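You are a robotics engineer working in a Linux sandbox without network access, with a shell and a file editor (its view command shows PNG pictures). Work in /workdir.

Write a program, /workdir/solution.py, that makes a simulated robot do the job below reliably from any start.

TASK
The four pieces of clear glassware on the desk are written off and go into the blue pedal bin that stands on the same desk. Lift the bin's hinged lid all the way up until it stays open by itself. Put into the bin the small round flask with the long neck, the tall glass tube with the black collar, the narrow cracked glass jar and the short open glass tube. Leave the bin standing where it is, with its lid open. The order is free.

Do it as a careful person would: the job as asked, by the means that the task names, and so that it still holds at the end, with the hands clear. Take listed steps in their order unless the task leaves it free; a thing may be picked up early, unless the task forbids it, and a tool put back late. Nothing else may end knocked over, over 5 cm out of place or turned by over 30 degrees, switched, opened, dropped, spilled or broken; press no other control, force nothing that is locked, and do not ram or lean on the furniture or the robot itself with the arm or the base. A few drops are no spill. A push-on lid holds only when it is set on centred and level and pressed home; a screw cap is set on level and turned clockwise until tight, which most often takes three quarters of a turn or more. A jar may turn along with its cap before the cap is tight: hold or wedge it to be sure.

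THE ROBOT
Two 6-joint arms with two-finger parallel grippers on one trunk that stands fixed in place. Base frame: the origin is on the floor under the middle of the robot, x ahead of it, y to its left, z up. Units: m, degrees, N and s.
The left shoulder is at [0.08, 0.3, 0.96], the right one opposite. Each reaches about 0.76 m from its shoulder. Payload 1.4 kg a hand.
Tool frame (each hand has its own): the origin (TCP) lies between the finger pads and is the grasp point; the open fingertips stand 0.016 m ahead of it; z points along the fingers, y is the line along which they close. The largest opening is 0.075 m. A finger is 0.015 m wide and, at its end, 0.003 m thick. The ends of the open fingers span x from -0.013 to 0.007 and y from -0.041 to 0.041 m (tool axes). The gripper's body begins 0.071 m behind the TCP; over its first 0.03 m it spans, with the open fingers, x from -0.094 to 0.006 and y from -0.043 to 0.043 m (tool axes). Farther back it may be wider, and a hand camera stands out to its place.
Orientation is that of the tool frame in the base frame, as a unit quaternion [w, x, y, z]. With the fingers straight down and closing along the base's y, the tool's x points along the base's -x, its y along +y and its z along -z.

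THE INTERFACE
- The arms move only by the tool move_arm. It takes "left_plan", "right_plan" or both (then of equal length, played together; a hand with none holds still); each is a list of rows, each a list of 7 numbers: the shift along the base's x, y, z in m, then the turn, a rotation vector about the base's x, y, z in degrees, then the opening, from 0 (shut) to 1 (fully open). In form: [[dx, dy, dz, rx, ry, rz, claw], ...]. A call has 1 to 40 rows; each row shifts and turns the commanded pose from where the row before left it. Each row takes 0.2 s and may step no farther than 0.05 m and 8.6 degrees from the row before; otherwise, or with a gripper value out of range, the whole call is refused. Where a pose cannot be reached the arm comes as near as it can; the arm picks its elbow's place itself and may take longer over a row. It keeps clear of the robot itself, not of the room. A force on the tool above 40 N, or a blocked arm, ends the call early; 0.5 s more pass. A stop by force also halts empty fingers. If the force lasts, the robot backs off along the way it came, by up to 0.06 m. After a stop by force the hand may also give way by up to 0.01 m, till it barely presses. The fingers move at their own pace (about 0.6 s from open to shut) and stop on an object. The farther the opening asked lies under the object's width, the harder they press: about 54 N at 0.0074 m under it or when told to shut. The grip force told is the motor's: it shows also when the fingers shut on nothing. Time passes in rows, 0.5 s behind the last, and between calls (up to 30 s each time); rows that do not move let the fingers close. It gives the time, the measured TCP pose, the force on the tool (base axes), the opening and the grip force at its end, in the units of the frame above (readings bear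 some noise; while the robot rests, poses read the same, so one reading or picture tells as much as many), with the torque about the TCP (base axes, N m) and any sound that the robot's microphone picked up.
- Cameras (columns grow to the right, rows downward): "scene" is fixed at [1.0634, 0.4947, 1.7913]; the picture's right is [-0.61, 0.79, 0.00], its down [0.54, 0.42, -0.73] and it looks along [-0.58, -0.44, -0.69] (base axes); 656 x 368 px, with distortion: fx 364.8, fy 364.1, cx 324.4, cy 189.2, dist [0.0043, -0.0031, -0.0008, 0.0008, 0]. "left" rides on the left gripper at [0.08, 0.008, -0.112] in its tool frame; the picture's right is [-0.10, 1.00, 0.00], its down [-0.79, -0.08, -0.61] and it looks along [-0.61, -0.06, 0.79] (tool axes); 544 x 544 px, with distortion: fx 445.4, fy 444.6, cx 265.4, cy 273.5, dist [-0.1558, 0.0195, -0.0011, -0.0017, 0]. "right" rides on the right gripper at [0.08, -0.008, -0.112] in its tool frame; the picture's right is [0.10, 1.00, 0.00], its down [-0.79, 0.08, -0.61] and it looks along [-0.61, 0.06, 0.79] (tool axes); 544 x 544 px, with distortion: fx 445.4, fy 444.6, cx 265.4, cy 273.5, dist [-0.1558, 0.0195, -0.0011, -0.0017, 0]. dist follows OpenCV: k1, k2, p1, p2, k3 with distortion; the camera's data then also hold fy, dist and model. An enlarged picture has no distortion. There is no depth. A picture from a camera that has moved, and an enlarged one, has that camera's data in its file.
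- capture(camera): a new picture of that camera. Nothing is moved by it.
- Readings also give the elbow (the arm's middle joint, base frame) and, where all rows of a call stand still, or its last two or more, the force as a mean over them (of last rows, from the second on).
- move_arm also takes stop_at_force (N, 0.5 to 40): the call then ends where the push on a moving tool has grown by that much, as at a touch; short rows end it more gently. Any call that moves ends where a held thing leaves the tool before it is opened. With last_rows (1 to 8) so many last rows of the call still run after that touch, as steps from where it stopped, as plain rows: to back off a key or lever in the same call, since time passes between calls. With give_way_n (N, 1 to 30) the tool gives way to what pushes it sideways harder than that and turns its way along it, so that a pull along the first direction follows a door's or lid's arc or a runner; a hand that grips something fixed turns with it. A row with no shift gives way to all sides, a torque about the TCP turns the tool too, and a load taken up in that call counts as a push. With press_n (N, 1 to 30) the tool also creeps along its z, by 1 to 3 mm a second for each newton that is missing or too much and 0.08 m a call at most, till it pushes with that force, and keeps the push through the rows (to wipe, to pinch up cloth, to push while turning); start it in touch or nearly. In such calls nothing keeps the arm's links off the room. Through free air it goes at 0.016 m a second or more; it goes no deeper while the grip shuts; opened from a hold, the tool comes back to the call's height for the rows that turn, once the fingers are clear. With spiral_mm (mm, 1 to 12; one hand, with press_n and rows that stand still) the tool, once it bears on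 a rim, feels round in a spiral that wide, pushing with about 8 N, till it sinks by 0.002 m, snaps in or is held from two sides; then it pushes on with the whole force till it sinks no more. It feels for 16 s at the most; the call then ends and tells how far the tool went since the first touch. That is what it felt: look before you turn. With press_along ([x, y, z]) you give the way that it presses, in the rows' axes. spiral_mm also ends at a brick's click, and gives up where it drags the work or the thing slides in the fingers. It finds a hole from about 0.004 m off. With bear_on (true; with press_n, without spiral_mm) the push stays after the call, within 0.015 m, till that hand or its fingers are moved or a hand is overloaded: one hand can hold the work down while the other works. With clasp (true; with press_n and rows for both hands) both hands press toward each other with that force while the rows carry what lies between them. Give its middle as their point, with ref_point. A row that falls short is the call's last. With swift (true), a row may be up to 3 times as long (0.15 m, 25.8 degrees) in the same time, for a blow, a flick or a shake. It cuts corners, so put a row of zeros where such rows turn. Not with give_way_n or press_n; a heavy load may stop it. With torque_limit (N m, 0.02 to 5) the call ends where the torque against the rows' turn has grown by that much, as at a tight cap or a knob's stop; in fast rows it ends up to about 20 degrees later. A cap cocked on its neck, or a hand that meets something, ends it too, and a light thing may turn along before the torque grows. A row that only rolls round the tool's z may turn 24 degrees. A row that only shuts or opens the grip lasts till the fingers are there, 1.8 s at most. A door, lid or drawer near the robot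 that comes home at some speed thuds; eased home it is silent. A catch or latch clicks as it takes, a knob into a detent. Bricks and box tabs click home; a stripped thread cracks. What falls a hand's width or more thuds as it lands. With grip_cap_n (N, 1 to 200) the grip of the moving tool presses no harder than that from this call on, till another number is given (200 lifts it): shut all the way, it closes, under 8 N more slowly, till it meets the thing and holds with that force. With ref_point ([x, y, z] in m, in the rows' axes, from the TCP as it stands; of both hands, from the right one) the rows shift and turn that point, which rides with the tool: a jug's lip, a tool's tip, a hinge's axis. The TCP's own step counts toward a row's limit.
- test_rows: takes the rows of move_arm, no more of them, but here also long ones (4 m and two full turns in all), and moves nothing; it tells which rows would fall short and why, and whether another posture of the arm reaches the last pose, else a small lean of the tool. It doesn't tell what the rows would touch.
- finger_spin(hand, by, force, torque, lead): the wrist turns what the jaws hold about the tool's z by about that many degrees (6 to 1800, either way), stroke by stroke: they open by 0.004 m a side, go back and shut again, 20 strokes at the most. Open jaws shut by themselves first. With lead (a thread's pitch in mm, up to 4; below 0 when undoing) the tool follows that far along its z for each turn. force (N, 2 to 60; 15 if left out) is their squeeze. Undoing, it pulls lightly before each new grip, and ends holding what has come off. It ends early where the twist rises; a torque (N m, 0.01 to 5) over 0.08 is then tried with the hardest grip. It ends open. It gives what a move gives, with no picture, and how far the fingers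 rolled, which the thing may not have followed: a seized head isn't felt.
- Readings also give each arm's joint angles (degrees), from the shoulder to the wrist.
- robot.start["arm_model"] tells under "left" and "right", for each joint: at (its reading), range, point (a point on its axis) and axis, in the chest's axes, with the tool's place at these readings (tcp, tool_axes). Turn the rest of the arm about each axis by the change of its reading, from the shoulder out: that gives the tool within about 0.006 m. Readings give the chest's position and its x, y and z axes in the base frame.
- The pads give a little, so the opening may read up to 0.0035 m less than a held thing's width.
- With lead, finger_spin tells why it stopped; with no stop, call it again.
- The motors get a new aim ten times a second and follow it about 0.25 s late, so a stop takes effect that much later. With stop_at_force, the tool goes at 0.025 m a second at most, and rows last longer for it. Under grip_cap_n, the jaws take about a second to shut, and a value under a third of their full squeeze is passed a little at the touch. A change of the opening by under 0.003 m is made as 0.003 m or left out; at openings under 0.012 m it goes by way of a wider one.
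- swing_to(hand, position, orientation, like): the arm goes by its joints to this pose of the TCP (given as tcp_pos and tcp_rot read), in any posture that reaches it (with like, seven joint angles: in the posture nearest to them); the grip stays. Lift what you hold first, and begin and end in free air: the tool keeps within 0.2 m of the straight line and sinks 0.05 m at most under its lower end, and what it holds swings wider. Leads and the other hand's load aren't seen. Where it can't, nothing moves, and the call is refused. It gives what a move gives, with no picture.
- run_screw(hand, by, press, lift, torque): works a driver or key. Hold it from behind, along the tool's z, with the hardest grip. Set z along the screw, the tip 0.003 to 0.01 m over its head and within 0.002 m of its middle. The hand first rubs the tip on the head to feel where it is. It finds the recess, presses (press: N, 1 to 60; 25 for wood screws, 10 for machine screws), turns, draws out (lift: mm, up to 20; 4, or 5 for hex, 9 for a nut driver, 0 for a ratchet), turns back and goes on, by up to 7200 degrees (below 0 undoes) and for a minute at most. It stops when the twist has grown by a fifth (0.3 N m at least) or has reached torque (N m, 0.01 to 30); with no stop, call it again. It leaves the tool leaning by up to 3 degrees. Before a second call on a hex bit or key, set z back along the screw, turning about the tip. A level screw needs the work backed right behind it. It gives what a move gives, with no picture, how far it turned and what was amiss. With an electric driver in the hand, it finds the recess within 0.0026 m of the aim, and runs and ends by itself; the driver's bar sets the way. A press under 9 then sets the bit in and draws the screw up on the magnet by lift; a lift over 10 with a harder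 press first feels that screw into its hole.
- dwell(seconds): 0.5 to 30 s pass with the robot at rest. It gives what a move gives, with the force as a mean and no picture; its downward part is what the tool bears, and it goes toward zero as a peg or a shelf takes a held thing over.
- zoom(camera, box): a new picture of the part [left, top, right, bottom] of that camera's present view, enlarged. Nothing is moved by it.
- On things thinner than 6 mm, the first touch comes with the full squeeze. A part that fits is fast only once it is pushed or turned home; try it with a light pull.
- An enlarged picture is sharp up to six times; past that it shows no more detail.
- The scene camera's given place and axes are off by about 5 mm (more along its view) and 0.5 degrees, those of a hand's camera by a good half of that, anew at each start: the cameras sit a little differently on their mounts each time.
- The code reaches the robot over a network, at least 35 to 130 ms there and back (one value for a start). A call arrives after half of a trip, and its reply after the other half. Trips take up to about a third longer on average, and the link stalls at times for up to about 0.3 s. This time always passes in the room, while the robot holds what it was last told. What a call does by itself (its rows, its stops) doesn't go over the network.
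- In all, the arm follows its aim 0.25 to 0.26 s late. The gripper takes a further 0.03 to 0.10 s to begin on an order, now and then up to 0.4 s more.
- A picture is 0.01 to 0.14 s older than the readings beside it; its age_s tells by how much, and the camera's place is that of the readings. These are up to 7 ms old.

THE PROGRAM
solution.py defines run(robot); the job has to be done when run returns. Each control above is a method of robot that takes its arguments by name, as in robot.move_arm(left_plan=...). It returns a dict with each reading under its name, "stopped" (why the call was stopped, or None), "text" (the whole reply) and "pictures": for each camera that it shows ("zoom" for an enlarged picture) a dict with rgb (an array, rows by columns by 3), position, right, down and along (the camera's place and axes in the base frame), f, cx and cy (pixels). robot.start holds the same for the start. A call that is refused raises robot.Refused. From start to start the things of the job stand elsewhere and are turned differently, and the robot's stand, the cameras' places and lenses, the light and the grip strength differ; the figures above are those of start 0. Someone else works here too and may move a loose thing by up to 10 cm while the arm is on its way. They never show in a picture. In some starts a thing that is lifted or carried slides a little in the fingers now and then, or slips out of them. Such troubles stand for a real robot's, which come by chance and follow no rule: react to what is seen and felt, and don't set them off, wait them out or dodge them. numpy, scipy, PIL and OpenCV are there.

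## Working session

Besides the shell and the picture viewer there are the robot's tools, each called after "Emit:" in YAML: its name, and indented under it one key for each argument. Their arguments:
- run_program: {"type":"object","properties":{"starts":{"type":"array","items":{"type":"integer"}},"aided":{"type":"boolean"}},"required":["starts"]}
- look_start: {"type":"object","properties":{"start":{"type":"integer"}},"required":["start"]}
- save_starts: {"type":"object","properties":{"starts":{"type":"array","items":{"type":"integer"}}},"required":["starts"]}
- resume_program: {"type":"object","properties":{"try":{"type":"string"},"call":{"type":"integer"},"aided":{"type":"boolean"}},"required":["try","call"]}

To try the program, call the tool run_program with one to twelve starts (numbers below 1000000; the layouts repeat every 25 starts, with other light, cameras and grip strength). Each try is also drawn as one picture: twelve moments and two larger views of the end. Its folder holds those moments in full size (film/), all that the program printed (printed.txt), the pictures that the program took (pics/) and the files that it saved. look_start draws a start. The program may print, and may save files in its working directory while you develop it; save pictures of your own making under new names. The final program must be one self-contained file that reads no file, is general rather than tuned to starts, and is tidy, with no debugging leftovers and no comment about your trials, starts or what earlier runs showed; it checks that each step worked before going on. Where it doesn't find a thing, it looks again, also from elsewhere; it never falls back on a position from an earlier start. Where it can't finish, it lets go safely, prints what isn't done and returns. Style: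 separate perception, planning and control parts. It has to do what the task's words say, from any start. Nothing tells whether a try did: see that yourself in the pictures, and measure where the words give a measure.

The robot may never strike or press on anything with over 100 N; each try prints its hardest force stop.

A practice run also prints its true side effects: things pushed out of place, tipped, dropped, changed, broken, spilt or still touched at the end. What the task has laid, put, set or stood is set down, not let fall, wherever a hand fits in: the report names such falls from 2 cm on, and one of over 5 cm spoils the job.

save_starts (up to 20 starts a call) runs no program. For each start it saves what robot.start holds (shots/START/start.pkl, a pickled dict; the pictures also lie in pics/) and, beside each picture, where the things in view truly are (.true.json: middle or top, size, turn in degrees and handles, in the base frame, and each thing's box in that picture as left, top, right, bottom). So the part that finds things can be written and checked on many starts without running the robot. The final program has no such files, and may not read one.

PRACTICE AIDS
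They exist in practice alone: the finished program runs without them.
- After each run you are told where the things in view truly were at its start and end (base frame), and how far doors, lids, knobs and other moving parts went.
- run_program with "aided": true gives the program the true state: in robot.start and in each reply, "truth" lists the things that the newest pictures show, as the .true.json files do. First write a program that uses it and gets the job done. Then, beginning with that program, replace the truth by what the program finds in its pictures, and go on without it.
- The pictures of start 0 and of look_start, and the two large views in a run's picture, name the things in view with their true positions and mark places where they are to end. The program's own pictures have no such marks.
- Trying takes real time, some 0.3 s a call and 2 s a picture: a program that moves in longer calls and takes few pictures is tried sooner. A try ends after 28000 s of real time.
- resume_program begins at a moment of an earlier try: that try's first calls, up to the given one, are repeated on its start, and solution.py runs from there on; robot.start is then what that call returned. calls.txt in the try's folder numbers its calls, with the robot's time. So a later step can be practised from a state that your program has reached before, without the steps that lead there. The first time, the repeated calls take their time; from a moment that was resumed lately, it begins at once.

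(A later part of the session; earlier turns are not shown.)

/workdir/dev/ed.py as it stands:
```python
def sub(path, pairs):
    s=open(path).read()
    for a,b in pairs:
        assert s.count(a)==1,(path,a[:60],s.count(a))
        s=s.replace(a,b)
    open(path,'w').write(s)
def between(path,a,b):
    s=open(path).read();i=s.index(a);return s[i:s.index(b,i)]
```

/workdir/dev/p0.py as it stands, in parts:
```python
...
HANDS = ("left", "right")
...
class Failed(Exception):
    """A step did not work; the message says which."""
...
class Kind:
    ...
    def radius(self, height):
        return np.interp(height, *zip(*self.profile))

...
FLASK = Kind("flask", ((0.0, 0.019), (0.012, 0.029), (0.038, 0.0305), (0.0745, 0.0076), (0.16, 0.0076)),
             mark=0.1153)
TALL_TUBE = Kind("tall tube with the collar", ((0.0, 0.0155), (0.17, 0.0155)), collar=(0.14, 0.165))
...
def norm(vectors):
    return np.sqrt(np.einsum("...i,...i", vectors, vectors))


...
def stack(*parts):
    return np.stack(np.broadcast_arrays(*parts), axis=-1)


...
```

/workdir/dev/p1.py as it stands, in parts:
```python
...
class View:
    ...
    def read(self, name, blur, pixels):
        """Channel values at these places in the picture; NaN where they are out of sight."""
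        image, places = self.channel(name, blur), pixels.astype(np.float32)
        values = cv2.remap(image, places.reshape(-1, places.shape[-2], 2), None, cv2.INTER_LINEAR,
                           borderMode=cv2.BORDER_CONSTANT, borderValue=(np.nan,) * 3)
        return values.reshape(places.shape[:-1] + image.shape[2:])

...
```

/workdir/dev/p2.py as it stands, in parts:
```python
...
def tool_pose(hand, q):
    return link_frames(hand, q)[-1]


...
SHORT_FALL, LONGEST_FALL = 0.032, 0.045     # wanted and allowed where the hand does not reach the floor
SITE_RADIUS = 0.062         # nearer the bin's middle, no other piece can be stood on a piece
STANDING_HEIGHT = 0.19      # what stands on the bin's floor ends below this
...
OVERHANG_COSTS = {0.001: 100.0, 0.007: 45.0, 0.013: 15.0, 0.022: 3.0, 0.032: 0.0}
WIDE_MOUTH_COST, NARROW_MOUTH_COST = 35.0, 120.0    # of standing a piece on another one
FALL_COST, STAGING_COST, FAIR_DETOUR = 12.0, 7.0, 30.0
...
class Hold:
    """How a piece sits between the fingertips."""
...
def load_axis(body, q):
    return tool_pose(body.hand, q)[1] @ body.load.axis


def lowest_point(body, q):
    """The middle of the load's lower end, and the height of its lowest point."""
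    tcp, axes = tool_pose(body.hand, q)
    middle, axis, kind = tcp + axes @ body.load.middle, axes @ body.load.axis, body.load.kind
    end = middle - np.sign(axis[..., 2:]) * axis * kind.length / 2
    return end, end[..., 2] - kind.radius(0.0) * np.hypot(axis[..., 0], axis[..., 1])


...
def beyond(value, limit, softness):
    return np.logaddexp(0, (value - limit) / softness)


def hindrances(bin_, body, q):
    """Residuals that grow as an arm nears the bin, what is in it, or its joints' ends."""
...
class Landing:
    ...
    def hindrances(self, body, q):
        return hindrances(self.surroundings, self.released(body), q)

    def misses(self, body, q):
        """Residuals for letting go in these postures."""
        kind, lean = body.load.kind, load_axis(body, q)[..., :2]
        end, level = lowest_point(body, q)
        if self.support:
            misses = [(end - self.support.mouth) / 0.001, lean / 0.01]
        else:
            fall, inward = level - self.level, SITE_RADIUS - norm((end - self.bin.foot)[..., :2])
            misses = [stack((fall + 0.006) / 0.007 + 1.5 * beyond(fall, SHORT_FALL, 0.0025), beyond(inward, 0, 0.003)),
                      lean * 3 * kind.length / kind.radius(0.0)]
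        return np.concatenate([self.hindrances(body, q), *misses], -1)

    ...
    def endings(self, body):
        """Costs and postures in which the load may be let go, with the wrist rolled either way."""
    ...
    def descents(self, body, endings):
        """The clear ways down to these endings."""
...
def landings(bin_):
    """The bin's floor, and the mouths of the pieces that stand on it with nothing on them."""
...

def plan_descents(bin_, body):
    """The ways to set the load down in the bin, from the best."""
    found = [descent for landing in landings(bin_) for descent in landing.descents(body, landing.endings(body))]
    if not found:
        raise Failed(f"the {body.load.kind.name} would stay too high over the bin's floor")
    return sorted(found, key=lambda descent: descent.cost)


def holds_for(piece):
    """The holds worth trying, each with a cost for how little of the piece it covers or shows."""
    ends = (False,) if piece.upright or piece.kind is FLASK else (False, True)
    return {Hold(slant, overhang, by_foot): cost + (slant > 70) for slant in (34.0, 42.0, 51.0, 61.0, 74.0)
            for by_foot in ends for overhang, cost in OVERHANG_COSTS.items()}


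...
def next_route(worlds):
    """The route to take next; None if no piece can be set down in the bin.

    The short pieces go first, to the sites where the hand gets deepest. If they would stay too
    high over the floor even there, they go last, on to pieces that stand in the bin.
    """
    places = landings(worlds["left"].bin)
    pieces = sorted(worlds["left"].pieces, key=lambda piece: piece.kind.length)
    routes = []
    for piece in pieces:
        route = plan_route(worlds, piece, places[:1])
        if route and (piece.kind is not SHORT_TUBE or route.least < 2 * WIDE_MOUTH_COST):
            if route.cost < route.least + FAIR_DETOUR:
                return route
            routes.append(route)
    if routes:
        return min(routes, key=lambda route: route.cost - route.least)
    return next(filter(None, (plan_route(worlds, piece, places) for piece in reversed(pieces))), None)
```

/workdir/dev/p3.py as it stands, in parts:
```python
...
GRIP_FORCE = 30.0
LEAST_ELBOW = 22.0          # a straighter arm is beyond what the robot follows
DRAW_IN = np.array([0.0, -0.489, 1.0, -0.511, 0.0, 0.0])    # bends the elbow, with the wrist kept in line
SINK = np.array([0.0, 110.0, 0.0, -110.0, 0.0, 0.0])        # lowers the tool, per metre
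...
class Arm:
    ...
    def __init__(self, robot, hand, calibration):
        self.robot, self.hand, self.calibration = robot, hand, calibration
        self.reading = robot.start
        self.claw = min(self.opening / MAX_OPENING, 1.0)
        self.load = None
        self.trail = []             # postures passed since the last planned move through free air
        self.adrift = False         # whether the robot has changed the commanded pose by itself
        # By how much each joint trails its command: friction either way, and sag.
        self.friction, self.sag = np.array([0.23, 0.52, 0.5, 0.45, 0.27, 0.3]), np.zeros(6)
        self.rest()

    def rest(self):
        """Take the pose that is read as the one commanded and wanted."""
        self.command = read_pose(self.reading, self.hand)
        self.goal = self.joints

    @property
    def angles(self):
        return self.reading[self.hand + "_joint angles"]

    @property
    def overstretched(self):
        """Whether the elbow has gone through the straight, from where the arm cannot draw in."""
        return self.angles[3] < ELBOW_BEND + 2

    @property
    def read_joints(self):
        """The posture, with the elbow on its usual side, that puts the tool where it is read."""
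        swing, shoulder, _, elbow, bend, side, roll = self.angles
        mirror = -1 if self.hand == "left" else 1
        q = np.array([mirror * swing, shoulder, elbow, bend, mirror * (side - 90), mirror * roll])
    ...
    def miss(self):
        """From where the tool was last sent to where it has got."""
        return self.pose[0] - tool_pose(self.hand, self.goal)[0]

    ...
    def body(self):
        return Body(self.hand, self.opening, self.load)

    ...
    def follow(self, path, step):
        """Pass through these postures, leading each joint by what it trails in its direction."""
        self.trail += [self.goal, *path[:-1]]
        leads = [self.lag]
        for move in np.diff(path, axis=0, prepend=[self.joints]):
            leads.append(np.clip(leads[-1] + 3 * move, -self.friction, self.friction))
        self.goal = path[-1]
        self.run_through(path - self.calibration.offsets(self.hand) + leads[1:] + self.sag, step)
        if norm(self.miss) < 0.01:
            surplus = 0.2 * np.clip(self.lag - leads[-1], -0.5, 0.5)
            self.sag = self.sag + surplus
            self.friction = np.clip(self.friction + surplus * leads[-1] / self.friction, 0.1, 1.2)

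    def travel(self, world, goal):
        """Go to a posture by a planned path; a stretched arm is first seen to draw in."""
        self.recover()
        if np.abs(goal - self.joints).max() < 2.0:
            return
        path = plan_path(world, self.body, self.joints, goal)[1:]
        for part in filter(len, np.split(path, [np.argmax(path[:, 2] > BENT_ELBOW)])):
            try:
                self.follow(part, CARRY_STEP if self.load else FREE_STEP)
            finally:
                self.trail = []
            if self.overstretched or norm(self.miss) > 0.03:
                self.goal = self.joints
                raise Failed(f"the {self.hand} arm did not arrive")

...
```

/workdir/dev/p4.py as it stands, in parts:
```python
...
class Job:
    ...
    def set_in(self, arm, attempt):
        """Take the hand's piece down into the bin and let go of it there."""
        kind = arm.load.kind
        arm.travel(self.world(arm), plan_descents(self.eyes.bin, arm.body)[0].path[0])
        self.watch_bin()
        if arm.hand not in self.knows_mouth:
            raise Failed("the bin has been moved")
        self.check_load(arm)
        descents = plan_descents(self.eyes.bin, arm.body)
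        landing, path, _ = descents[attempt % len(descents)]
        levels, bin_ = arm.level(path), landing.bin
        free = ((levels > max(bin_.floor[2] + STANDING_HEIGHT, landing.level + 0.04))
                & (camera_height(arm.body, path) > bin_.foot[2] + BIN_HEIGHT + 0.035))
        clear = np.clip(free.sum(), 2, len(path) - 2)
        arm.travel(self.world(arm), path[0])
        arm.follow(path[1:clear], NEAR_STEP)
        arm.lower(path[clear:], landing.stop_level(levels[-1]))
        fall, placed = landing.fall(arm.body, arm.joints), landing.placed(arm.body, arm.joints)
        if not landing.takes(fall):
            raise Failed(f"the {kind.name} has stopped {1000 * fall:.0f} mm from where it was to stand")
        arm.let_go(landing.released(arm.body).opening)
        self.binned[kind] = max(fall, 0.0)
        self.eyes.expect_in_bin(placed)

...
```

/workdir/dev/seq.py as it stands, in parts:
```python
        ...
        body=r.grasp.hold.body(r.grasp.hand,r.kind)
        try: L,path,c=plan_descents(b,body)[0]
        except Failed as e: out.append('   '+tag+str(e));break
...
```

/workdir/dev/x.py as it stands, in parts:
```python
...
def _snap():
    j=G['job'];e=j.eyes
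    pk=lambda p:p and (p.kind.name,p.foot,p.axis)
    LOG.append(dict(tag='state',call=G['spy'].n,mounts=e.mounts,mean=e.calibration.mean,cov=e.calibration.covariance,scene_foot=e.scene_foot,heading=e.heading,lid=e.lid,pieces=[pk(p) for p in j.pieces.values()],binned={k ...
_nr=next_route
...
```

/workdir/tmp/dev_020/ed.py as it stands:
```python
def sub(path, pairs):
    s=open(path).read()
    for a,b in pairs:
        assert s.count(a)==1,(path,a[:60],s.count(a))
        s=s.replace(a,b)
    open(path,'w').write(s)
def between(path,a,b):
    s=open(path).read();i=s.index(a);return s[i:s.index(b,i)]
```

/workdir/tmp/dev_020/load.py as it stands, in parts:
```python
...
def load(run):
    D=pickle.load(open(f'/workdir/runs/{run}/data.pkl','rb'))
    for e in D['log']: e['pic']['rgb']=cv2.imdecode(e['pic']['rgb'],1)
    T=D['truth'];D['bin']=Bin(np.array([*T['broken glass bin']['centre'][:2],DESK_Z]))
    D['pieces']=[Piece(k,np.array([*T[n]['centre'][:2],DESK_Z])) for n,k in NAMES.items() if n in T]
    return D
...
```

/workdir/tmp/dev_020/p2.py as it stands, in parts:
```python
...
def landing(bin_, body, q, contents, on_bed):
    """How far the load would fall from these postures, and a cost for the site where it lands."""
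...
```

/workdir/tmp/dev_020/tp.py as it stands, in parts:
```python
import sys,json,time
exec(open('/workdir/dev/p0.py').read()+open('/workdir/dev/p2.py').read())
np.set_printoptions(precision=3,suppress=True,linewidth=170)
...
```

```bash
cd /workdir; cat > dev/t.py <<'E'
exec(open('/workdir/dev/load.py').read())
for r in sorted(glob.glob('/workdir/runs/03[1-5]*/moves.pkl')):
  M=pickle.load(open(r,'rb'));s='';t=''
  for m in M:
    h=m['hand'];inb=m['load'] and m['step']<.01 and m['joints'][2]<62 and m['joints'][1]>35
    if inb:
        lag=(tool_pose(h,drawn:=m['aims'][-1])[0]-tool_pose(h,m['read'])[0])*1e3;miss=(tool_pose(h,m['joints'])[0]-tool_pose(h,m['goal'])[0])*1e3
        s+='%4.0f'%lag[2];t+='%4.0f'%miss[2]
    elif s:
        if len(s)>12: print(r[14:25],'lag ',s[:100]);print(' '*11,'miss',t[:100])
        s=t=''
E
python3 dev/t.py
```

```text
031_start0/ lag     4  -2   1  -2  -4  -0  -5  -2
            miss   -6   2  -1   2  -3  -9  -4  -7
031_start0/ lag    -0   1  -1  -0  -2   1  -1  -3  -5  -6  -1  -3
            miss   -7  -6  -3  -3   0  -4  -0   2   3   2  -0  -1
031_start0/ lag     1   1  -2   1   1   1  -3  -0  -3   4
            miss   -8  -5   0  -0   1   3   5  -1   2   3
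031_start0/ lag     1  -1  -3   2   1   3  -2   1  -0  -1  -1
            miss   -1   0   4  -1   0  -2   1  -1   2   4   1
031_start10 lag     7   7   4   1   1   3  -1   0
            miss  -10 -13 -11  -5  -7  -3   0  -2
031_start10 lag     5   6   4   2   0   4  -4
            miss  -18 -20 -14  -7  -5  -8   2
031_start10 lag     0  -2  -7  -8 -16 -14
            miss   -3  -1   2   5  10   5
033_start10 lag    -2  -4  -5  -9 -13 -18
            miss   -1   1   4   6  10  14
033_start10 lag    -2   5  -5   1 -15 -18
            miss   -0  -8   3  10  11  13
033_start10 lag     2   0   6  -6  -3   2  -5 -10 -17
            miss   -2  -2  -8   6   2  -4   4   8  13
033_start10 lag     5   2  -1  -5   5  -4   6  -6  -5
            miss   -8  -1   4   7  -2   8   6   9  15
033_start10 lag    -1   2  -0  -3   4  -0  -1  -6  -0  -5   7
            miss    5   1   5   7  -3  -1   0   3  10  14   2
033_start10 lag    -6  -8 -13 -18 -26  -8
            miss   -1   2   6   9  12   5
033_start10 lag     3  17  19   0   1   7   7  11  11
            miss   -1 -13 -15  -5   2  -5  -3  -6  -4
033_start10 lag     7  15   2  11   7  -2  15
            miss  -13 -19  -2 -12  -7   3 -13
033_start10 lag     1  -1   1  -3  -7 -10 -14  -9
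            miss   -2   0  -1   1   5   7  11   4
033_start3/ lag    -4  -6 -14 -20 -24
            miss   -6  -2   5  10  13
033_start3/ lag     2  -4 -10 -12 -21
            miss   -8  -8   5  10  12
033_start3/ lag    -2  -1  -1  -3  -1   5  -2  -8 -17 -21  10
            miss   -0  -1  -1   2  -0  -6   1   7   9  16  -2
033_start3/ lag     1   6   0  -0   3   2
            miss   -8 -10  -5   0  -4  -2
033_start3/ lag    -3   5   6  -1  -2   3  -1  -1  -5 -11 -16   2
            miss    2  -2   1  11   9   2   5  -0   5  10  15   2
033_start3/ lag     9   6 -13 -18 -25  -9
            miss   -1   2   3   7  11   3
033_start3/ lag    -1   6  -2   0   1   1  -3   5   7   2  -2  -8 -12   4
            miss   -1  -6   0  -1   0   5   5  -2  -5   5   6  12  16   1
035_start10 lag     5   5   2   6   1   3   3   3  -1
            miss  -10 -12  -8 -13  -8  -7  -6  -2   2
035_start10 lag    11   2   3   4   1  -1   2   1  14  -1  -1
            miss   -2  -1  -3  -3   1   3   1  -0 -14   1   0
035_start4/ lag    -1  -1  -4   6   1  -1   2   4  -2  -2
            miss   -6   2   4  -7   0   1  -2  -3   1 -11
035_start4/ lag    -0  -3   7   0   4   2   3   4   9   7
            miss    1  -1 -15  -7  -7  -3  -5  -5 -10  -6
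035_start4/ lag     4   1   6   6   3   1   1   0   1   1
            miss   -3  -2 -17 -14 -11  -9 -10  -7  -8  -8
035_start4/ lag    -2   2  -2  -2  -1  -1  -2   0   7   2  -0 -15  -9
            miss    1  -3   1   0   1  -1   2   4  -3   3   5   6   4
```

```bash
cd /workdir; cat > dev/t.py <<'E'
exec(open('/workdir/dev/load.py').read())
np.set_printoptions(precision=2)
def jac(h,q): return np.array([(tool_pose(h,q+.01*e)[0]-tool_pose(h,q)[0])/.01 for e in np.eye(6)]).T*1e3
def data(k):
  R=[]
  for r in sorted(glob.glob('/workdir/runs/03[1-5]*/moves.pkl')):
    M=pickle.load(open(r,'rb'))
    for h in HANDS:
      st=np.zeros(6);prev=None
      for m in [x for x in M if x['hand']==h]:
        A=m['aims'];p=A[0] if prev is None else prev['read']
        G=np.vstack([p if prev is None else prev['aims'][-1],A])
        for d in np.diff(G,axis=0): st=np.clip(st+k*d,-1,1)
        J=jac(h,m['read']);lag=(tool_pose(h,A[-1])[0]-tool_pose(h,m['read'])[0])*1e3;miss=(tool_pose(h,m['joints'])[0]-tool_pose(h,m['goal'])[0])*1e3
        inb=m['load'] and m['step']<.01 and m['joints'][2]<62 and m['joints'][1]>35
        bad=(inb and ('033' in r or '031_start10' in r)) or (m['load'] and m['step']<.01 and not inb) or norm(lag)>25 or (m['step']<.01 and inb and m['joints'][2]>55)
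        F=np.column_stack([J[:,:5]*st[:5],J[:,1:4]*J[2,1:4]/10*m['load'],J[:,1:4]*J[2,1:4]/10])
        R.append(dict(key=(r,h),F=F,lag=lag,miss=miss,bad=bad,cls='bin' if inb else 'touch' if m['step']<.01 else 'near' if m['step']<.02 else 'free'));prev=m
  return R
for k in (.5,1,2,4):
  R=data(k);ok=[x for x in R if not x['bad']]
  w=np.linalg.lstsq(np.vstack([x['F'] for x in ok]),np.concatenate([x['lag'] for x in ok]),rcond=None)[0];print('k',k,w)
  for g in (0,.2,.4,.7):
    b={}
    for x in R:
        x['e']=x['lag']-x['F']@w-b.get(x['key'],0)
        if not x['bad']: b[x['key']]=b.get(x['key'],0)+g*x['e']
    print('  g',g,{c:np.sqrt(np.mean([x['e']**2 for x in ok if x['cls']==c],0)).round(1).tolist() for c in ('bin','touch','near','free')})
for n in ('lag','miss'): print(n,{c:np.sqrt(np.mean([x[n]**2 for x in ok if x['cls']==c],0)).round(1).tolist() for c in ('bin','touch','near','free')})
E
OPENBLAS_NUM_THREADS=1 python3 dev/t.py
```

```text
k 0.5 [ 0.16  0.66  0.3   0.28  0.24  0.17  0.71  0.61  0.12 -0.12  0.51]
  g 0 {'bin': [1.3, 1.7, 3.4], 'touch': [1.9, 2.5, 4.2], 'near': [2.0, 1.8, 5.3], 'free': [1.7, 1.6, 2.8]}
  g 0.2 {'bin': [1.2, 1.4, 3.4], 'touch': [1.7, 2.2, 4.3], 'near': [1.9, 1.8, 5.5], 'free': [1.7, 1.6, 3.1]}
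  g 0.4 {'bin': [1.1, 1.3, 3.4], 'touch': [1.7, 2.1, 4.4], 'near': [1.9, 2.0, 5.6], 'free': [1.7, 1.7, 3.4]}
  g 0.7 {'bin': [1.1, 1.2, 3.7], 'touch': [1.7, 2.1, 4.8], 'near': [2.1, 2.4, 5.9], 'free': [1.8, 1.8, 4.0]}
k 1 [ 0.17  0.65  0.28  0.28  0.25  0.15  0.79  0.57  0.1  -0.1   0.44]
  g 0 {'bin': [1.3, 1.7, 3.7], 'touch': [1.9, 2.5, 3.4], 'near': [1.9, 1.7, 4.6], 'free': [1.6, 1.5, 2.7]}
  g 0.2 {'bin': [1.1, 1.3, 3.5], 'touch': [1.7, 2.2, 3.5], 'near': [1.8, 1.6, 4.8], 'free': [1.6, 1.5, 2.9]}
  g 0.4 {'bin': [1.1, 1.1, 3.5], 'touch': [1.7, 2.1, 3.7], 'near': [1.9, 1.8, 4.9], 'free': [1.7, 1.6, 3.2]}
  g 0.7 {'bin': [1.1, 1.1, 3.7], 'touch': [1.7, 2.0, 4.2], 'near': [2.1, 2.2, 5.2], 'free': [1.8, 1.7, 3.7]}
k 2 [ 0.19  0.63  0.26  0.28  0.25  0.16  0.74  0.86  0.07 -0.03  0.22]
  g 0 {'bin': [1.2, 1.4, 3.8], 'touch': [1.8, 2.3, 3.7], 'near': [1.9, 1.5, 4.7], 'free': [1.5, 1.4, 2.6]}
  g 0.2 {'bin': [1.0, 0.8, 3.5], 'touch': [1.7, 2.1, 3.8], 'near': [1.8, 1.5, 4.9], 'free': [1.5, 1.4, 2.8]}
  g 0.4 {'bin': [1.0, 0.8, 3.5], 'touch': [1.7, 2.0, 3.9], 'near': [1.9, 1.7, 5.0], 'free': [1.6, 1.5, 3.1]}
  g 0.7 {'bin': [1.1, 0.8, 3.7], 'touch': [1.7, 1.8, 4.3], 'near': [2.0, 2.1, 5.3], 'free': [1.8, 1.6, 3.6]}
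k 4 [0.19 0.61 0.26 0.28 0.24 0.19 0.66 1.14 0.05 0.03 0.04]
  g 0 {'bin': [1.2, 1.3, 4.0], 'touch': [1.8, 2.3, 4.1], 'near': [1.9, 1.4, 4.9], 'free': [1.4, 1.4, 2.4]}
  g 0.2 {'bin': [1.1, 0.8, 3.6], 'touch': [1.6, 2.0, 4.2], 'near': [1.8, 1.4, 5.1], 'free': [1.4, 1.3, 2.7]}
  g 0.4 {'bin': [1.1, 0.8, 3.6], 'touch': [1.6, 1.9, 4.4], 'near': [1.8, 1.6, 5.2], 'free': [1.5, 1.4, 3.0]}
  g 0.7 {'bin': [1.1, 0.8, 3.9], 'touch': [1.6, 1.8, 4.8], 'near': [2.0, 2.0, 5.5], 'free': [1.7, 1.5, 3.6]}
lag {'bin': [2.8, 1.6, 3.4], 'touch': [2.6, 3.2, 6.9], 'near': [3.7, 2.1, 9.8], 'free': [2.1, 2.0, 4.8]}
miss {'bin': [1.4, 0.9, 5.6], 'touch': [1.7, 2.1, 4.4], 'near': [2.2, 1.5, 6.8], 'free': [1.6, 1.3, 3.9]}
```

```bash
cd /workdir; cp solution.py bak/sol035.py; cat > solution.py <<'E'
import numpy as np
def run(robot):
    s=robot.start;h='left' if s['left_grasp_force']>s['right_grasp_force'] else 'right'
    def look(tag,r):
        t=robot.capture(camera=h).get('truth') or []
        print(tag,'T %.1f open %.1f F %.1f z %.4f'%(r['time_s'],r[h+'_opening']*1e3,r[h+'_grasp_force'],r[h+'_tcp_pos'][2]),[(x['name'][:4],np.round(x['centre'],4).tolist()) for x in t if 'bin' not in x['name']][:2],r.get('stopped'),r.get('heard'))
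    look('start',s)
    for cap in (8,4,2,1,1,1):
        r=robot.move_arm(**{h+'_plan':[[0]*7]*10},grip_cap_n=cap);look('cap %d'%cap,r)
    look('dwell',robot.dwell(seconds=20))
    w=r[h+'_opening']
    for d in (-.004,-.001,.002,.005):
        r=robot.move_arm(**{h+'_plan':[[0]*6+[(w+d)/.075]]*5},grip_cap_n=1);look('open %.0f'%(d*1e3),r)
E
grep -n "" runs/035_start4/calls.txt | sed -n 55,60p | cut -c1-150
```

```text
55:55 166.6 s capture
56:56 170.5 s move_arm
57:57 172.1 s move_arm
58:58 172.1 s capture
59:59 183.2 s move_arm
60:60 183.2 s capture
```

Emit:
resume_program:
  try: "035_start4"
  call: 57
  aided: true

```text
start 4: the program crashed; ended at 209 s after 16 calls; force stops 0; side effects: cracked jar is still touched; picture: runs/036_start4/film.png
truly, at the start (base frame, m): broken glass bin lid middle [0.59, 0.049, 1.093], turned to -0.0 degrees (shut 0.0, open 94.0); cracked jar middle [0.514, 0.344, 0.792], turned -144.0 degrees; broken glass bin middle [0.59, 0.05, 0.902], turned 0.0 degrees; volumetric flask middle [0.518, -0.141, 0.81], turned -5.0 degrees; corrosion tube middle [0.63, 0.284, 0.785], turned 66.0 degrees; viscometer tube middle [0.529, -0.306, 0.815], turned 105.0 degrees; broken glass bin pedal middle [0.59, -0.1, 0.769], turned to -0.0 degrees (shut 0.0, open 6.0)
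truly, at the end (base frame, m): broken glass bin lid middle [0.592, 0.199, 1.204], turned to 94.0 degrees (shut 0.0, open 94.0); cracked jar middle [0.515, 0.343, 0.828], turned -150.0 degrees; broken glass bin middle [0.59, 0.051, 0.902], turned -1.0 degrees; volumetric flask middle [0.518, -0.141, 0.81], turned -5.0 degrees; corrosion tube middle [0.63, 0.284, 0.785], turned 66.0 degrees; viscometer tube middle [0.529, -0.306, 0.815], turned 105.0 degrees; broken glass bin pedal middle [0.588, -0.099, 0.769], turned to -0.0 degrees (shut 0.0, open 6.0)
truly, parts that move: broken glass bin lid turns from 0 (shut) to 94 (open) degrees: -0 at the start, -0 to 94 on the way, 94 at the end; broken glass bin pedal turns from 0 (shut) to 6 (open) degrees: -0 at the start, -0 to -0 on the way, -0 at the end
start T 172.1 open 0.0 F 30.9 z 1.0341 [('crac', [0.513, 0.342, 0.825]), ('volu', [0.518, -0.141, 0.81])] None None
cap 8 T 174.7 open 0.0 F 31.2 z 1.0341 [('crac', [0.513, 0.342, 0.825]), ('volu', [0.518, -0.141, 0.81])] None None
cap 4 T 177.4 open 0.0 F 31.4 z 1.0340 [('crac', [0.513, 0.342, 0.825]), ('volu', [0.518, -0.141, 0.81])] None None
cap 2 T 180.1 open 0.0 F 31.2 z 1.0340 [('crac', [0.514, 0.342, 0.826]), ('volu', [0.518, -0.141, 0.81])] None None
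cap 1 T 182.8 open 0.0 F 30.9 z 1.0340 [('crac', [0.514, 0.342, 0.826]), ('volu', [0.518, -0.141, 0.81])] None None
cap 1 T 185.4 open 0.0 F 30.8 z 1.0339 [('crac', [0.514, 0.342, 0.826]), ('volu', [0.518, -0.141, 0.81])] None None
cap 1 T 188.1 open 0.0 F 31.0 z 1.0339 [('crac', [0.514, 0.343, 0.826]), ('volu', [0.518, -0.141, 0.81])] None None
dwell T 208.7 open 0.0 F 30.9 z 1.0337 [('crac', [0.515, 0.343, 0.828]), ('volu', [0.518, -0.141, 0.81])] None None
Traceback (most recent call last):
  File "solution.py", line 13, in run
    r=robot.move_arm(**{h+'_plan':[[0]*6+[(w+d)/.075]]*5},grip_cap_n=1);look('open %.0f'%(d*1e3),r)
Refused: -0.05333333333333334 is not a number from 0 to 1
```

```bash
cd /workdir; sed -i "s/h='left' if s\['left_grasp_force'\]>s\['right_grasp_force'\] else 'right'/h='left' if .005<s['left_opening']<.04 and s['left_grasp_force']>10 else 'right'/" solution.py; grep -n "h='left'" solution.py
```

```text
3:    s=robot.start;h='left' if .005<s['left_opening']<.04 and s['left_grasp_force']>10 else 'right'
```

Emit:
resume_program:
  try: "035_start4"
  call: 57
  aided: true

```text
start 4: the program ran to its end; ended at 217 s after 23 calls; force stops 0; side effects: none; picture: runs/037_start4/film.png
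truly, at the start (base frame, m): broken glass bin lid middle [0.59, 0.049, 1.093], turned to -0.0 degrees (shut 0.0, open 94.0); cracked jar middle [0.514, 0.344, 0.792], turned -144.0 degrees; broken glass bin middle [0.59, 0.05, 0.902], turned 0.0 degrees; volumetric flask middle [0.518, -0.141, 0.81], turned -5.0 degrees; corrosion tube middle [0.63, 0.284, 0.785], turned 66.0 degrees; viscometer tube middle [0.529, -0.306, 0.815], turned 105.0 degrees; broken glass bin pedal middle [0.59, -0.1, 0.769], turned to -0.0 degrees (shut 0.0, open 6.0)
truly, at the end (base frame, m): broken glass bin lid middle [0.592, 0.199, 1.204], turned to 94.0 degrees (shut 0.0, open 94.0); broken glass bin middle [0.59, 0.051, 0.902], turned -1.0 degrees; volumetric flask middle [0.518, -0.141, 0.81], turned -5.0 degrees; corrosion tube middle [0.63, 0.284, 0.785], turned 66.0 degrees; viscometer tube middle [0.529, -0.306, 0.815], turned 105.0 degrees; broken glass bin pedal middle [0.588, -0.099, 0.769], turned to -0.0 degrees (shut 0.0, open 6.0)
truly, parts that move: broken glass bin lid turns from 0 (shut) to 94 (open) degrees: -0 at the start, -0 to 94 on the way, 94 at the end; broken glass bin pedal turns from 0 (shut) to 6 (open) degrees: -0 at the start, -0 to -0 on the way, -0 at the end
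start T 172.1 open 32.8 F 29.3 z 0.8808 [('crac', [0.513, 0.342, 0.825]), ('volu', [0.518, -0.141, 0.81])] None None
cap 8 T 174.7 open 33.2 F 7.9 z 0.8810 [('crac', [0.513, 0.342, 0.825]), ('volu', [0.518, -0.141, 0.81])] None None
cap 4 T 177.4 open 33.2 F 9.1 z 0.8813 [('crac', [0.513, 0.342, 0.825]), ('volu', [0.518, -0.141, 0.81])] None None
cap 2 T 180.1 open 33.3 F 6.8 z 0.8836 [('crac', [0.514, 0.342, 0.827]), ('volu', [0.518, -0.141, 0.81])] None None
cap 1 T 182.8 open 33.3 F 5.9 z 0.8844 [('crac', [0.514, 0.343, 0.828]), ('volu', [0.518, -0.141, 0.81])] None None
cap 1 T 185.7 open 33.3 F 6.0 z 0.8847 [('crac', [0.514, 0.343, 0.829]), ('volu', [0.518, -0.141, 0.81])] None None
cap 1 T 188.4 open 33.3 F 5.6 z 0.8851 [('crac', [0.515, 0.343, 0.829]), ('volu', [0.518, -0.141, 0.81])] None None
dwell T 209.0 open 33.3 F 5.7 z 0.8866 [('crac', [0.515, 0.343, 0.83]), ('volu', [0.518, -0.141, 0.81])] None None
open -4 T 210.7 open 33.3 F 6.2 z 0.8861 [('crac', [0.515, 0.344, 0.83]), ('volu', [0.518, -0.141, 0.81])] None None
open -1 T 213.2 open 33.3 F 6.3 z 0.8845 [('crac', [0.513, 0.344, 0.829]), ('volu', [0.518, -0.141, 0.81])] None None
open 2 T 214.8 open 34.3 F 0.0 z 0.8846 [('crac', [-0.031, 0.275, 0.041]), ('volu', [0.518, -0.141, 0.81])] None thud
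open 5 T 216.5 open 38.3 F 0.0 z 0.8851 [('crac', [-0.062, 0.244, 0.017]), ('volu', [0.518, -0.141, 0.81])] None None
```

```bash
cd /workdir; cat > dev/e.py <<'E'
from ed import *
P='dev/p3.py'
sub(P,[
("LEAST_ELBOW = 22.0 ","FRICTION = np.array([0.19, 0.63, 0.28, 0.28, 0.25, 0.3])    # by which each moving joint trails its command\nLOAD_SAG = np.array([0.0, -0.2, -0.43, -0.2, 0.0, 0.0])     # and by which it gives under a piece\nLEAST_ELBOW = 22.0 "),
(between(P,"        # By how much each joint trails","        self.rest()\n"),"        self.bias = np.zeros(6)     # what else the joints have been found to trail by\n"),
('''    @property
    def lag(self):
''','''    @property
    def sag(self):
        return self.bias + LOAD_SAG * (self.load is not None)

    @property
    def lag(self):
'''),
("-self.friction, self.friction))","-FRICTION, FRICTION))"),
(between(P,"        if norm(self.miss) < 0.01:","\n    def travel"),
'''        if norm(self.miss) < 0.02:
            sideways = np.clip(self.goal - self.joints, -0.5, 0.5) * [1, 0, 0, 0, 1, 1]
            self.bias += 0.2 * (sideways + np.clip(self.miss[2], -0.006, 0.006) * SINK)
'''),
])
sub('dev/x.py',[("a.friction,a.sag,a.claw","a.bias,a.claw")])
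E
PYTHONPATH=dev python3 dev/e.py; cat > dev/t.py <<'E'
exec(open('/workdir/dev/load.py').read())
b=Hold(50,.019).body('left',FLASK);q=np.array([-24.,68,22,40,16,21]);print(load_axis(b,q),lowest_point(b,q),tool_pose('left',q))
E
python3 dev/t.py; python3 dev/mv.py 035_start10 86 110 | cut -c1-170; sed -n 100,106p runs/035_start10/calls.txt
```

```text
[-0.101 -0.05   0.994] (array([0.675, 0.003, 0.792]), np.float64(0.7894861119993599)) (array([0.656, 0.001, 0.934]), array([[-0.339,  0.756,  0.561],
       [ 0.528,  0.646, -0.551],
       [-0.779,  0.109, -0.618]]))
86 l L 0.034 q [-29.  25.  31.  59.   3.  27.] lag [ 0.2 -1.3  0.9 -1.3 -0.2  0.3] miss [-2. -0. -2.] F [-3.  0. -6.]
89 l L 0.034 q [-31.  31.  30.  56.  12.  45.] lag [ 0.  -1.1  2.6 -2.8  0.3  0.7] miss [  1.  -2. -14.] F [ 3. -2.  2.]
90 l L 0.018 q [-29.  46.  30.  49.  18.  54.] lag [ 0.2 -0.   1.  -2.2  0.1  0.6] miss [-3.  0. -7.] F [-2. -0.  0.]
91 l L 0.009 q [-28.  49.  30.  48.  19.  57.] lag [ 0.3 -0.2  0.4 -1.5  0.2  0.7] miss [ -1.  -1. -10.] F [ 7. -5.  3.]
92 l L 0.009 q [-27.  52.  29.  47.  21.  58.] lag [ 0.2  0.5 -1.1 -0.7  0.2  0.7] miss [ -2.   1. -12.] F [-10.   5.  -6.]
93 l L 0.009 q [-26.  55.  26.  47.  22.  55.] lag [ 0.2 -0.   0.3 -1.4  0.3 -0.5] miss [-1.  1. -8.] F [-12.   5.  -5.]
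94 l L 0.009 q [-26.  56.  27.  45.  23.  50.] lag [ 0.1 -0.3  0.3 -1.7 -0.1 -0.4] miss [ -2.   1. -13.] F [-6.  3. -2.]
95 l L 0.009 q [-25.  57.  27.  43.  23.  44.] lag [ 0.2  0.1  0.2 -1.4  0.  -0.4] miss [-2.  2. -8.] F [-6.  2. -2.]
96 l L 0.009 q [-25.  59.  26.  42.  22.  40.] lag [ 0.1 -0.6  1.1 -1.7 -0.3 -0.3] miss [-1.  0. -7.] F [ 0.  0. -2.]
97 l L 0.009 q [-24.  60.  28.  39.  22.  35.] lag [ 0.   0.1 -0.3 -0.9 -0.3 -0.2] miss [-1.  1. -6.] F [-10.   4.  -4.]
98 l L 0.009 q [-24.  61.  28.  38.  21.  31.] lag [ 0.1  0.4 -0.9 -0.6 -0.3 -0.3] miss [-1. -1. -2.] F [-2.  1. -0.]
99 l L 0.009 q [-24.  64.  25.  38.  20.  27.] lag [ 0.1  0.   0.7 -1.5 -0.3 -0.3] miss [-1. -0.  2.] F [ 5. -3.  1.]
105 l   0.009 q [-31.  29.  30.  54.  13.  46.] lag [-0.1 -0.8  1.7 -0.6 -0.6  0.1] miss [-4.  0. 10.] F [-2.  1. -4.]
108 l   0.044 q [-35.  43.  29.  70. -14. 112.] lag [ 0.1  2.3 -3.5  1.9  0.1  0.2] miss [-2.  2.  4.] F [ 4. -3.  3.]
110 l   0.044 q [-39.  26.  47.  66. -17.  93.] lag [ 0.2 -0.2 -0.9  0.2  0.2 -0.2] miss [-1. -3.  0.] F [ 6. -4.  6.]
100 263.1 s move_arm
101 263.2 s capture
102 264.4 s move_arm
103 265.9 s move_arm
104 274.4 s move_arm
105 277.5 s move_arm
106 277.6 s capture
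```

```bash
cd /workdir; grep -A22 "ROUTE flask left" runs/035_start10/printed.txt | tail -16 | cut -c1-120; grep -B9 -A4 "shut 0.03" runs/035_start4/printed.txt | grep -v "ROUTE\|watch\|bin \|peek" | sed -n 1,14p | cut -c1-120
```

```text
   fit#20 flask sc 1.41 moved [2, 3, 2] tilt 0.7 err [-4, 0, 4]
      slide err [2, 1, 0]
   fit#21 flask sc 1.38 moved [0, 0, 0] tilt 0.6 err [-4, 1, 4]
      slide err [-2, 0, -1]
   fit#22 flask sc 1.42 moved [0, -4, 0] tilt 0.2 err [-4, -3, 3]
      slide err [0, 0, -1]
   fit#23 flask sc 1.40 moved [-1, 0, 1] tilt 0.3 err [-5, -3, 4]
   shut 0.0135 31.1
      slide err [-3, 3, -10]
   fit#24 flask sc 1.29 moved [0, -1, 5] tilt 0.9 err [-4, -3, 5]
   load open 13.5 over 19 slant 50
   fit#25 flask sc 1.07 moved [0, -1, 0] tilt 0.1 err [0, 4, 0]
   load open 13.5 over 19 slant 50
   STOP stopped in row 7 (left hand): the arm was blocked; the commanded pose is now the measured  call 100
   LOW flask h 37 plan 41 miss [0, 0, 0] gap [45 51 63] [1, 1, 1] site [37, -50] q [-24.  68.  22.  40.  16.  21.] F [7.
   bin l rim 31/33 [ 0.5  0.2 -0.   0.8  2.   6.6] [639, 52, 731]
   fit#12 crack sc 1.09 moved [6, -8, -1] tilt 0.8 err [-3, -1, -1]
   fit#13 short sc 0.71 moved [5, -8, 2] tilt 1.2 err [-121, 59, 2]
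   fit#14 crack sc 0.99 moved [4, -2, -1] tilt 0.4 err [0, -3, -2]
      slide err [1, -1, 1]
   fit#15 crack sc 0.98 moved [0, 0, 0] tilt 0.1 err [1, -4, -2]
      slide err [1, 1, 1]
   fit#16 crack sc 1.01 moved [1, 2, 0] tilt 0.2 err [1, -2, -2]
   shut 0.0328 29.2
      slide err [0, 0, -2]
   fit#17 crack sc 0.96 moved [-2, -1, 0] tilt 1.0 err [3, -1, -2]
   load open 32.8 over 11 slant 35
   fit#18 crack sc 1.06 moved [0, 1, -1] tilt 4.0 err [0, -4, 0]
--
   fit#48 tall  sc 1.35 moved [2, 3, 1] tilt 0.8 err [-3, -6, 2]
```

```bash
cd /workdir; cat > dev/e.py <<'E'
from ed import *
P='dev/p2.py'
sub(P,[
(between(P,"            misses = [stack((fall + 0.006)","        return np.concatenate([self.hindrances(body, q), *misses], -1)"),
'''            care = 2 if kind in SUPPORTS else 1
            misses = [stack((fall + 0.006) / 0.007 + 1.5 * beyond(fall, SHORT_FALL / care, 0.0025),
                            beyond(inward, 0, 0.003)), lean * 3 * care ** 2 * kind.length / kind.radius(0.0)]
'''),
("SITE_RADIUS = 0.062 ","SUPPORTS = FLASK, TALL_TUBE     # these should stay standing, as the short ones may have to go on them\nSITE_RADIUS = 0.062 "),
("for slant in (34.0, 42.0, 51.0, 61.0, 74.0)","for slant in (29.0, 36.0, 43.0, 51.0, 61.0, 74.0)"),
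])
E
PYTHONPATH=dev python3 dev/e.py
export OPENBLAS_NUM_THREADS=1; python3 dev/seq.py 10 3 > /tmp/a & python3 dev/seq.py 4 8 16; wait; cat /tmp/a
```

```text
4 [0.59 0.05] 202s
   cr l 36/13 c 84/ 84 h 34 t10 cam  4 hand  6 load 11 arm  3 play 10 cont 99 r  66..  48 q2 29 ( 25 -56)
   fl l 51/13 c 50/ 44 h 15 t 1 cam  2 hand  8 load  3 arm  4 play 11 cont 38 r -46.. -48 q2 24 ( 40  59)
   ta r 29/32 c 43/ 35 stage
   ta l 51/22 c 28/ 28 h 21 t 1 cam  2 hand 21 load  8 arm  3 play 24 cont 17 r -21.. -20 q2 30 ( 57  -5)
   sh l 61/32 c 40/ 40 ON ta h -0 t 0 cam  4 hand 19 load 18 arm 20 play 26 cont 43 r -43.. -14 q2 35 ( 58  -4)
8 [ 0.59 -0.15] 78s
   sh l 61/32 c 68/ 57 stage
   sh r 29/13 c 57/ 57 h 28 t 5 cam  6 hand  6 load 12 arm  4 play 12 cont 99 r -73.. -42 q2 31 ( 17  58)
   cr r 43/22 c 44/ 40 ON sh h -0 t 0 cam  7 hand 10 load 18 arm 60 play 17 cont 99 r -71.. -37 q2 29 ( 17  58)
   fl r 43/22 c 12/ 12 h  8 t 0 cam  9 hand  9 load 11 arm  9 play 22 cont 16 r  71..  48 q2 31 ( 48 -51)
   ta r 61/13 c 64/ 64 h 18 t 0 cam  3 hand  5 load  3 arm  8 play 11 cont 10 r  76..  76 q2 27 (  3 -89)
16 [ 0.59 -0.05] 215s
   cr l 61/32 c 95/ 84 stage
   cr r 36/13 c 87/ 84 h 34 t 9 cam  3 hand  6 load 11 arm  3 play 10 cont 99 r -62.. -48 q2 29 ( 16  62)
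   fl r 43/13 c 32/ 32 h 13 t 0 cam  3 hand  9 load  8 arm  5 play 13 cont 39 r  48..  20 q2 27 ( 62 -20)
   ta r 51/22 c 49/ 49 h 13 t 0 cam  5 hand  5 load  7 arm  4 play 11 cont 12 r -57.. -57 q2 28 (-38  66)
   sh l 51/32 c 46/ 39 stage
   sh r 51/32 c 39/ 39 ON cr h  0 t 0 cam  8 hand 17 load 18 arm 32 play 27 cont 21 r -70.. -28 q2 31 ( 16  62)
10 [0.64 0.05] 112s
   fl r 29/32 c247/237 stage
   fl l 51/ 7 c234/233 h 32 t 4 cam  2 hand  8 load  4 arm  1 play 11 cont 99 r  18..  16 q2 23 ( 30 -64)
   ta r 61/32 c212/204 stage
   ta l 61/ 7 c205/205 h 30 t 3 cam  3 hand 15 load  5 arm  2 play 18 cont 52 r -18.. -16 q2 24 ( 57  33)
   cr l 74/32 c 39/ 39 ON ta h  0 t 0 cam 14 hand  7 load 20 arm 16 play 22 cont 77 r -35.. -19 q2 32 ( 57  33)
   sh l 61/32 c124/124 ON fl h  0 t 0 cam  6 hand 17 load 17 arm 19 play 24 cont 18 r  61..   8 q2 30 ( 30 -65)
3 [0.59 0.  ] 184s
   cr l 43/ 7 c172/167 h 41 t10 cam  3 hand  7 load 11 arm  2 play  9 cont 99 r  74..  42 q2 28 ( 19 -59)
   fl r 51/13 c 68/ 68 h 19 t 1 cam  3 hand  8 load 10 arm  3 play 11 cont 62 r -69.. -33 q2 28 (-16  67)
   ta r 51/13 c 44/ 44 h 17 t 1 cam  4 hand 12 load  9 arm  3 play 16 cont 22 r  74..  22 q2 29 ( 65 -27)
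   sh l 61/32 c 35/ 35 ON ta h -0 t 0 cam 13 hand 21 load 15 arm 19 play 40 cont 48 r -15..  -8 q2 34 ( 65 -27)
```

```bash
cd /workdir; cat > dev/e.py <<'E'
from ed import *
P='dev/p2.py'
sub(P,[
(between(P,"def plan_descents(bin_, body):","def holds_for"),
'''def plan_descents(bin_, body, last):
    """The ways to set the load down in the bin, from the best; a stack would hinder all but the `last`."""
    found = [descent for landing in landings(bin_) for descent in landing.descents(body, landing.endings(body))]
    if not found:
        raise Failed(f"the {body.load.kind.name} would stay too high over the bin's floor")
    return sorted(found, key=lambda descent: (bool(descent.landing.support) and not last, descent.cost))


'''),
("WIDE_MOUTH_COST, NARROW_MOUTH_COST = 35.0, 120.0 ","WIDE_MOUTH_COST, NARROW_MOUTH_COST = 70.0, 170.0 "),
("route.least < 2 * WIDE_MOUTH_COST","route.least < WIDE_MOUTH_COST"),
])
sub('dev/p4.py',[("plan_descents(self.eyes.bin, arm.body)[0]","plan_descents(self.eyes.bin, arm.body, not self.pieces)[0]"),
("descents = plan_descents(self.eyes.bin, arm.body)","descents = plan_descents(self.eyes.bin, arm.body, not self.pieces)")])
sub('dev/seq.py',[("plan_descents(b,body)","plan_descents(b,body,len(ps)==1)")])
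E
PYTHONPATH=dev python3 dev/e.py; ./mk x
```

```text
2333 solution.py
```

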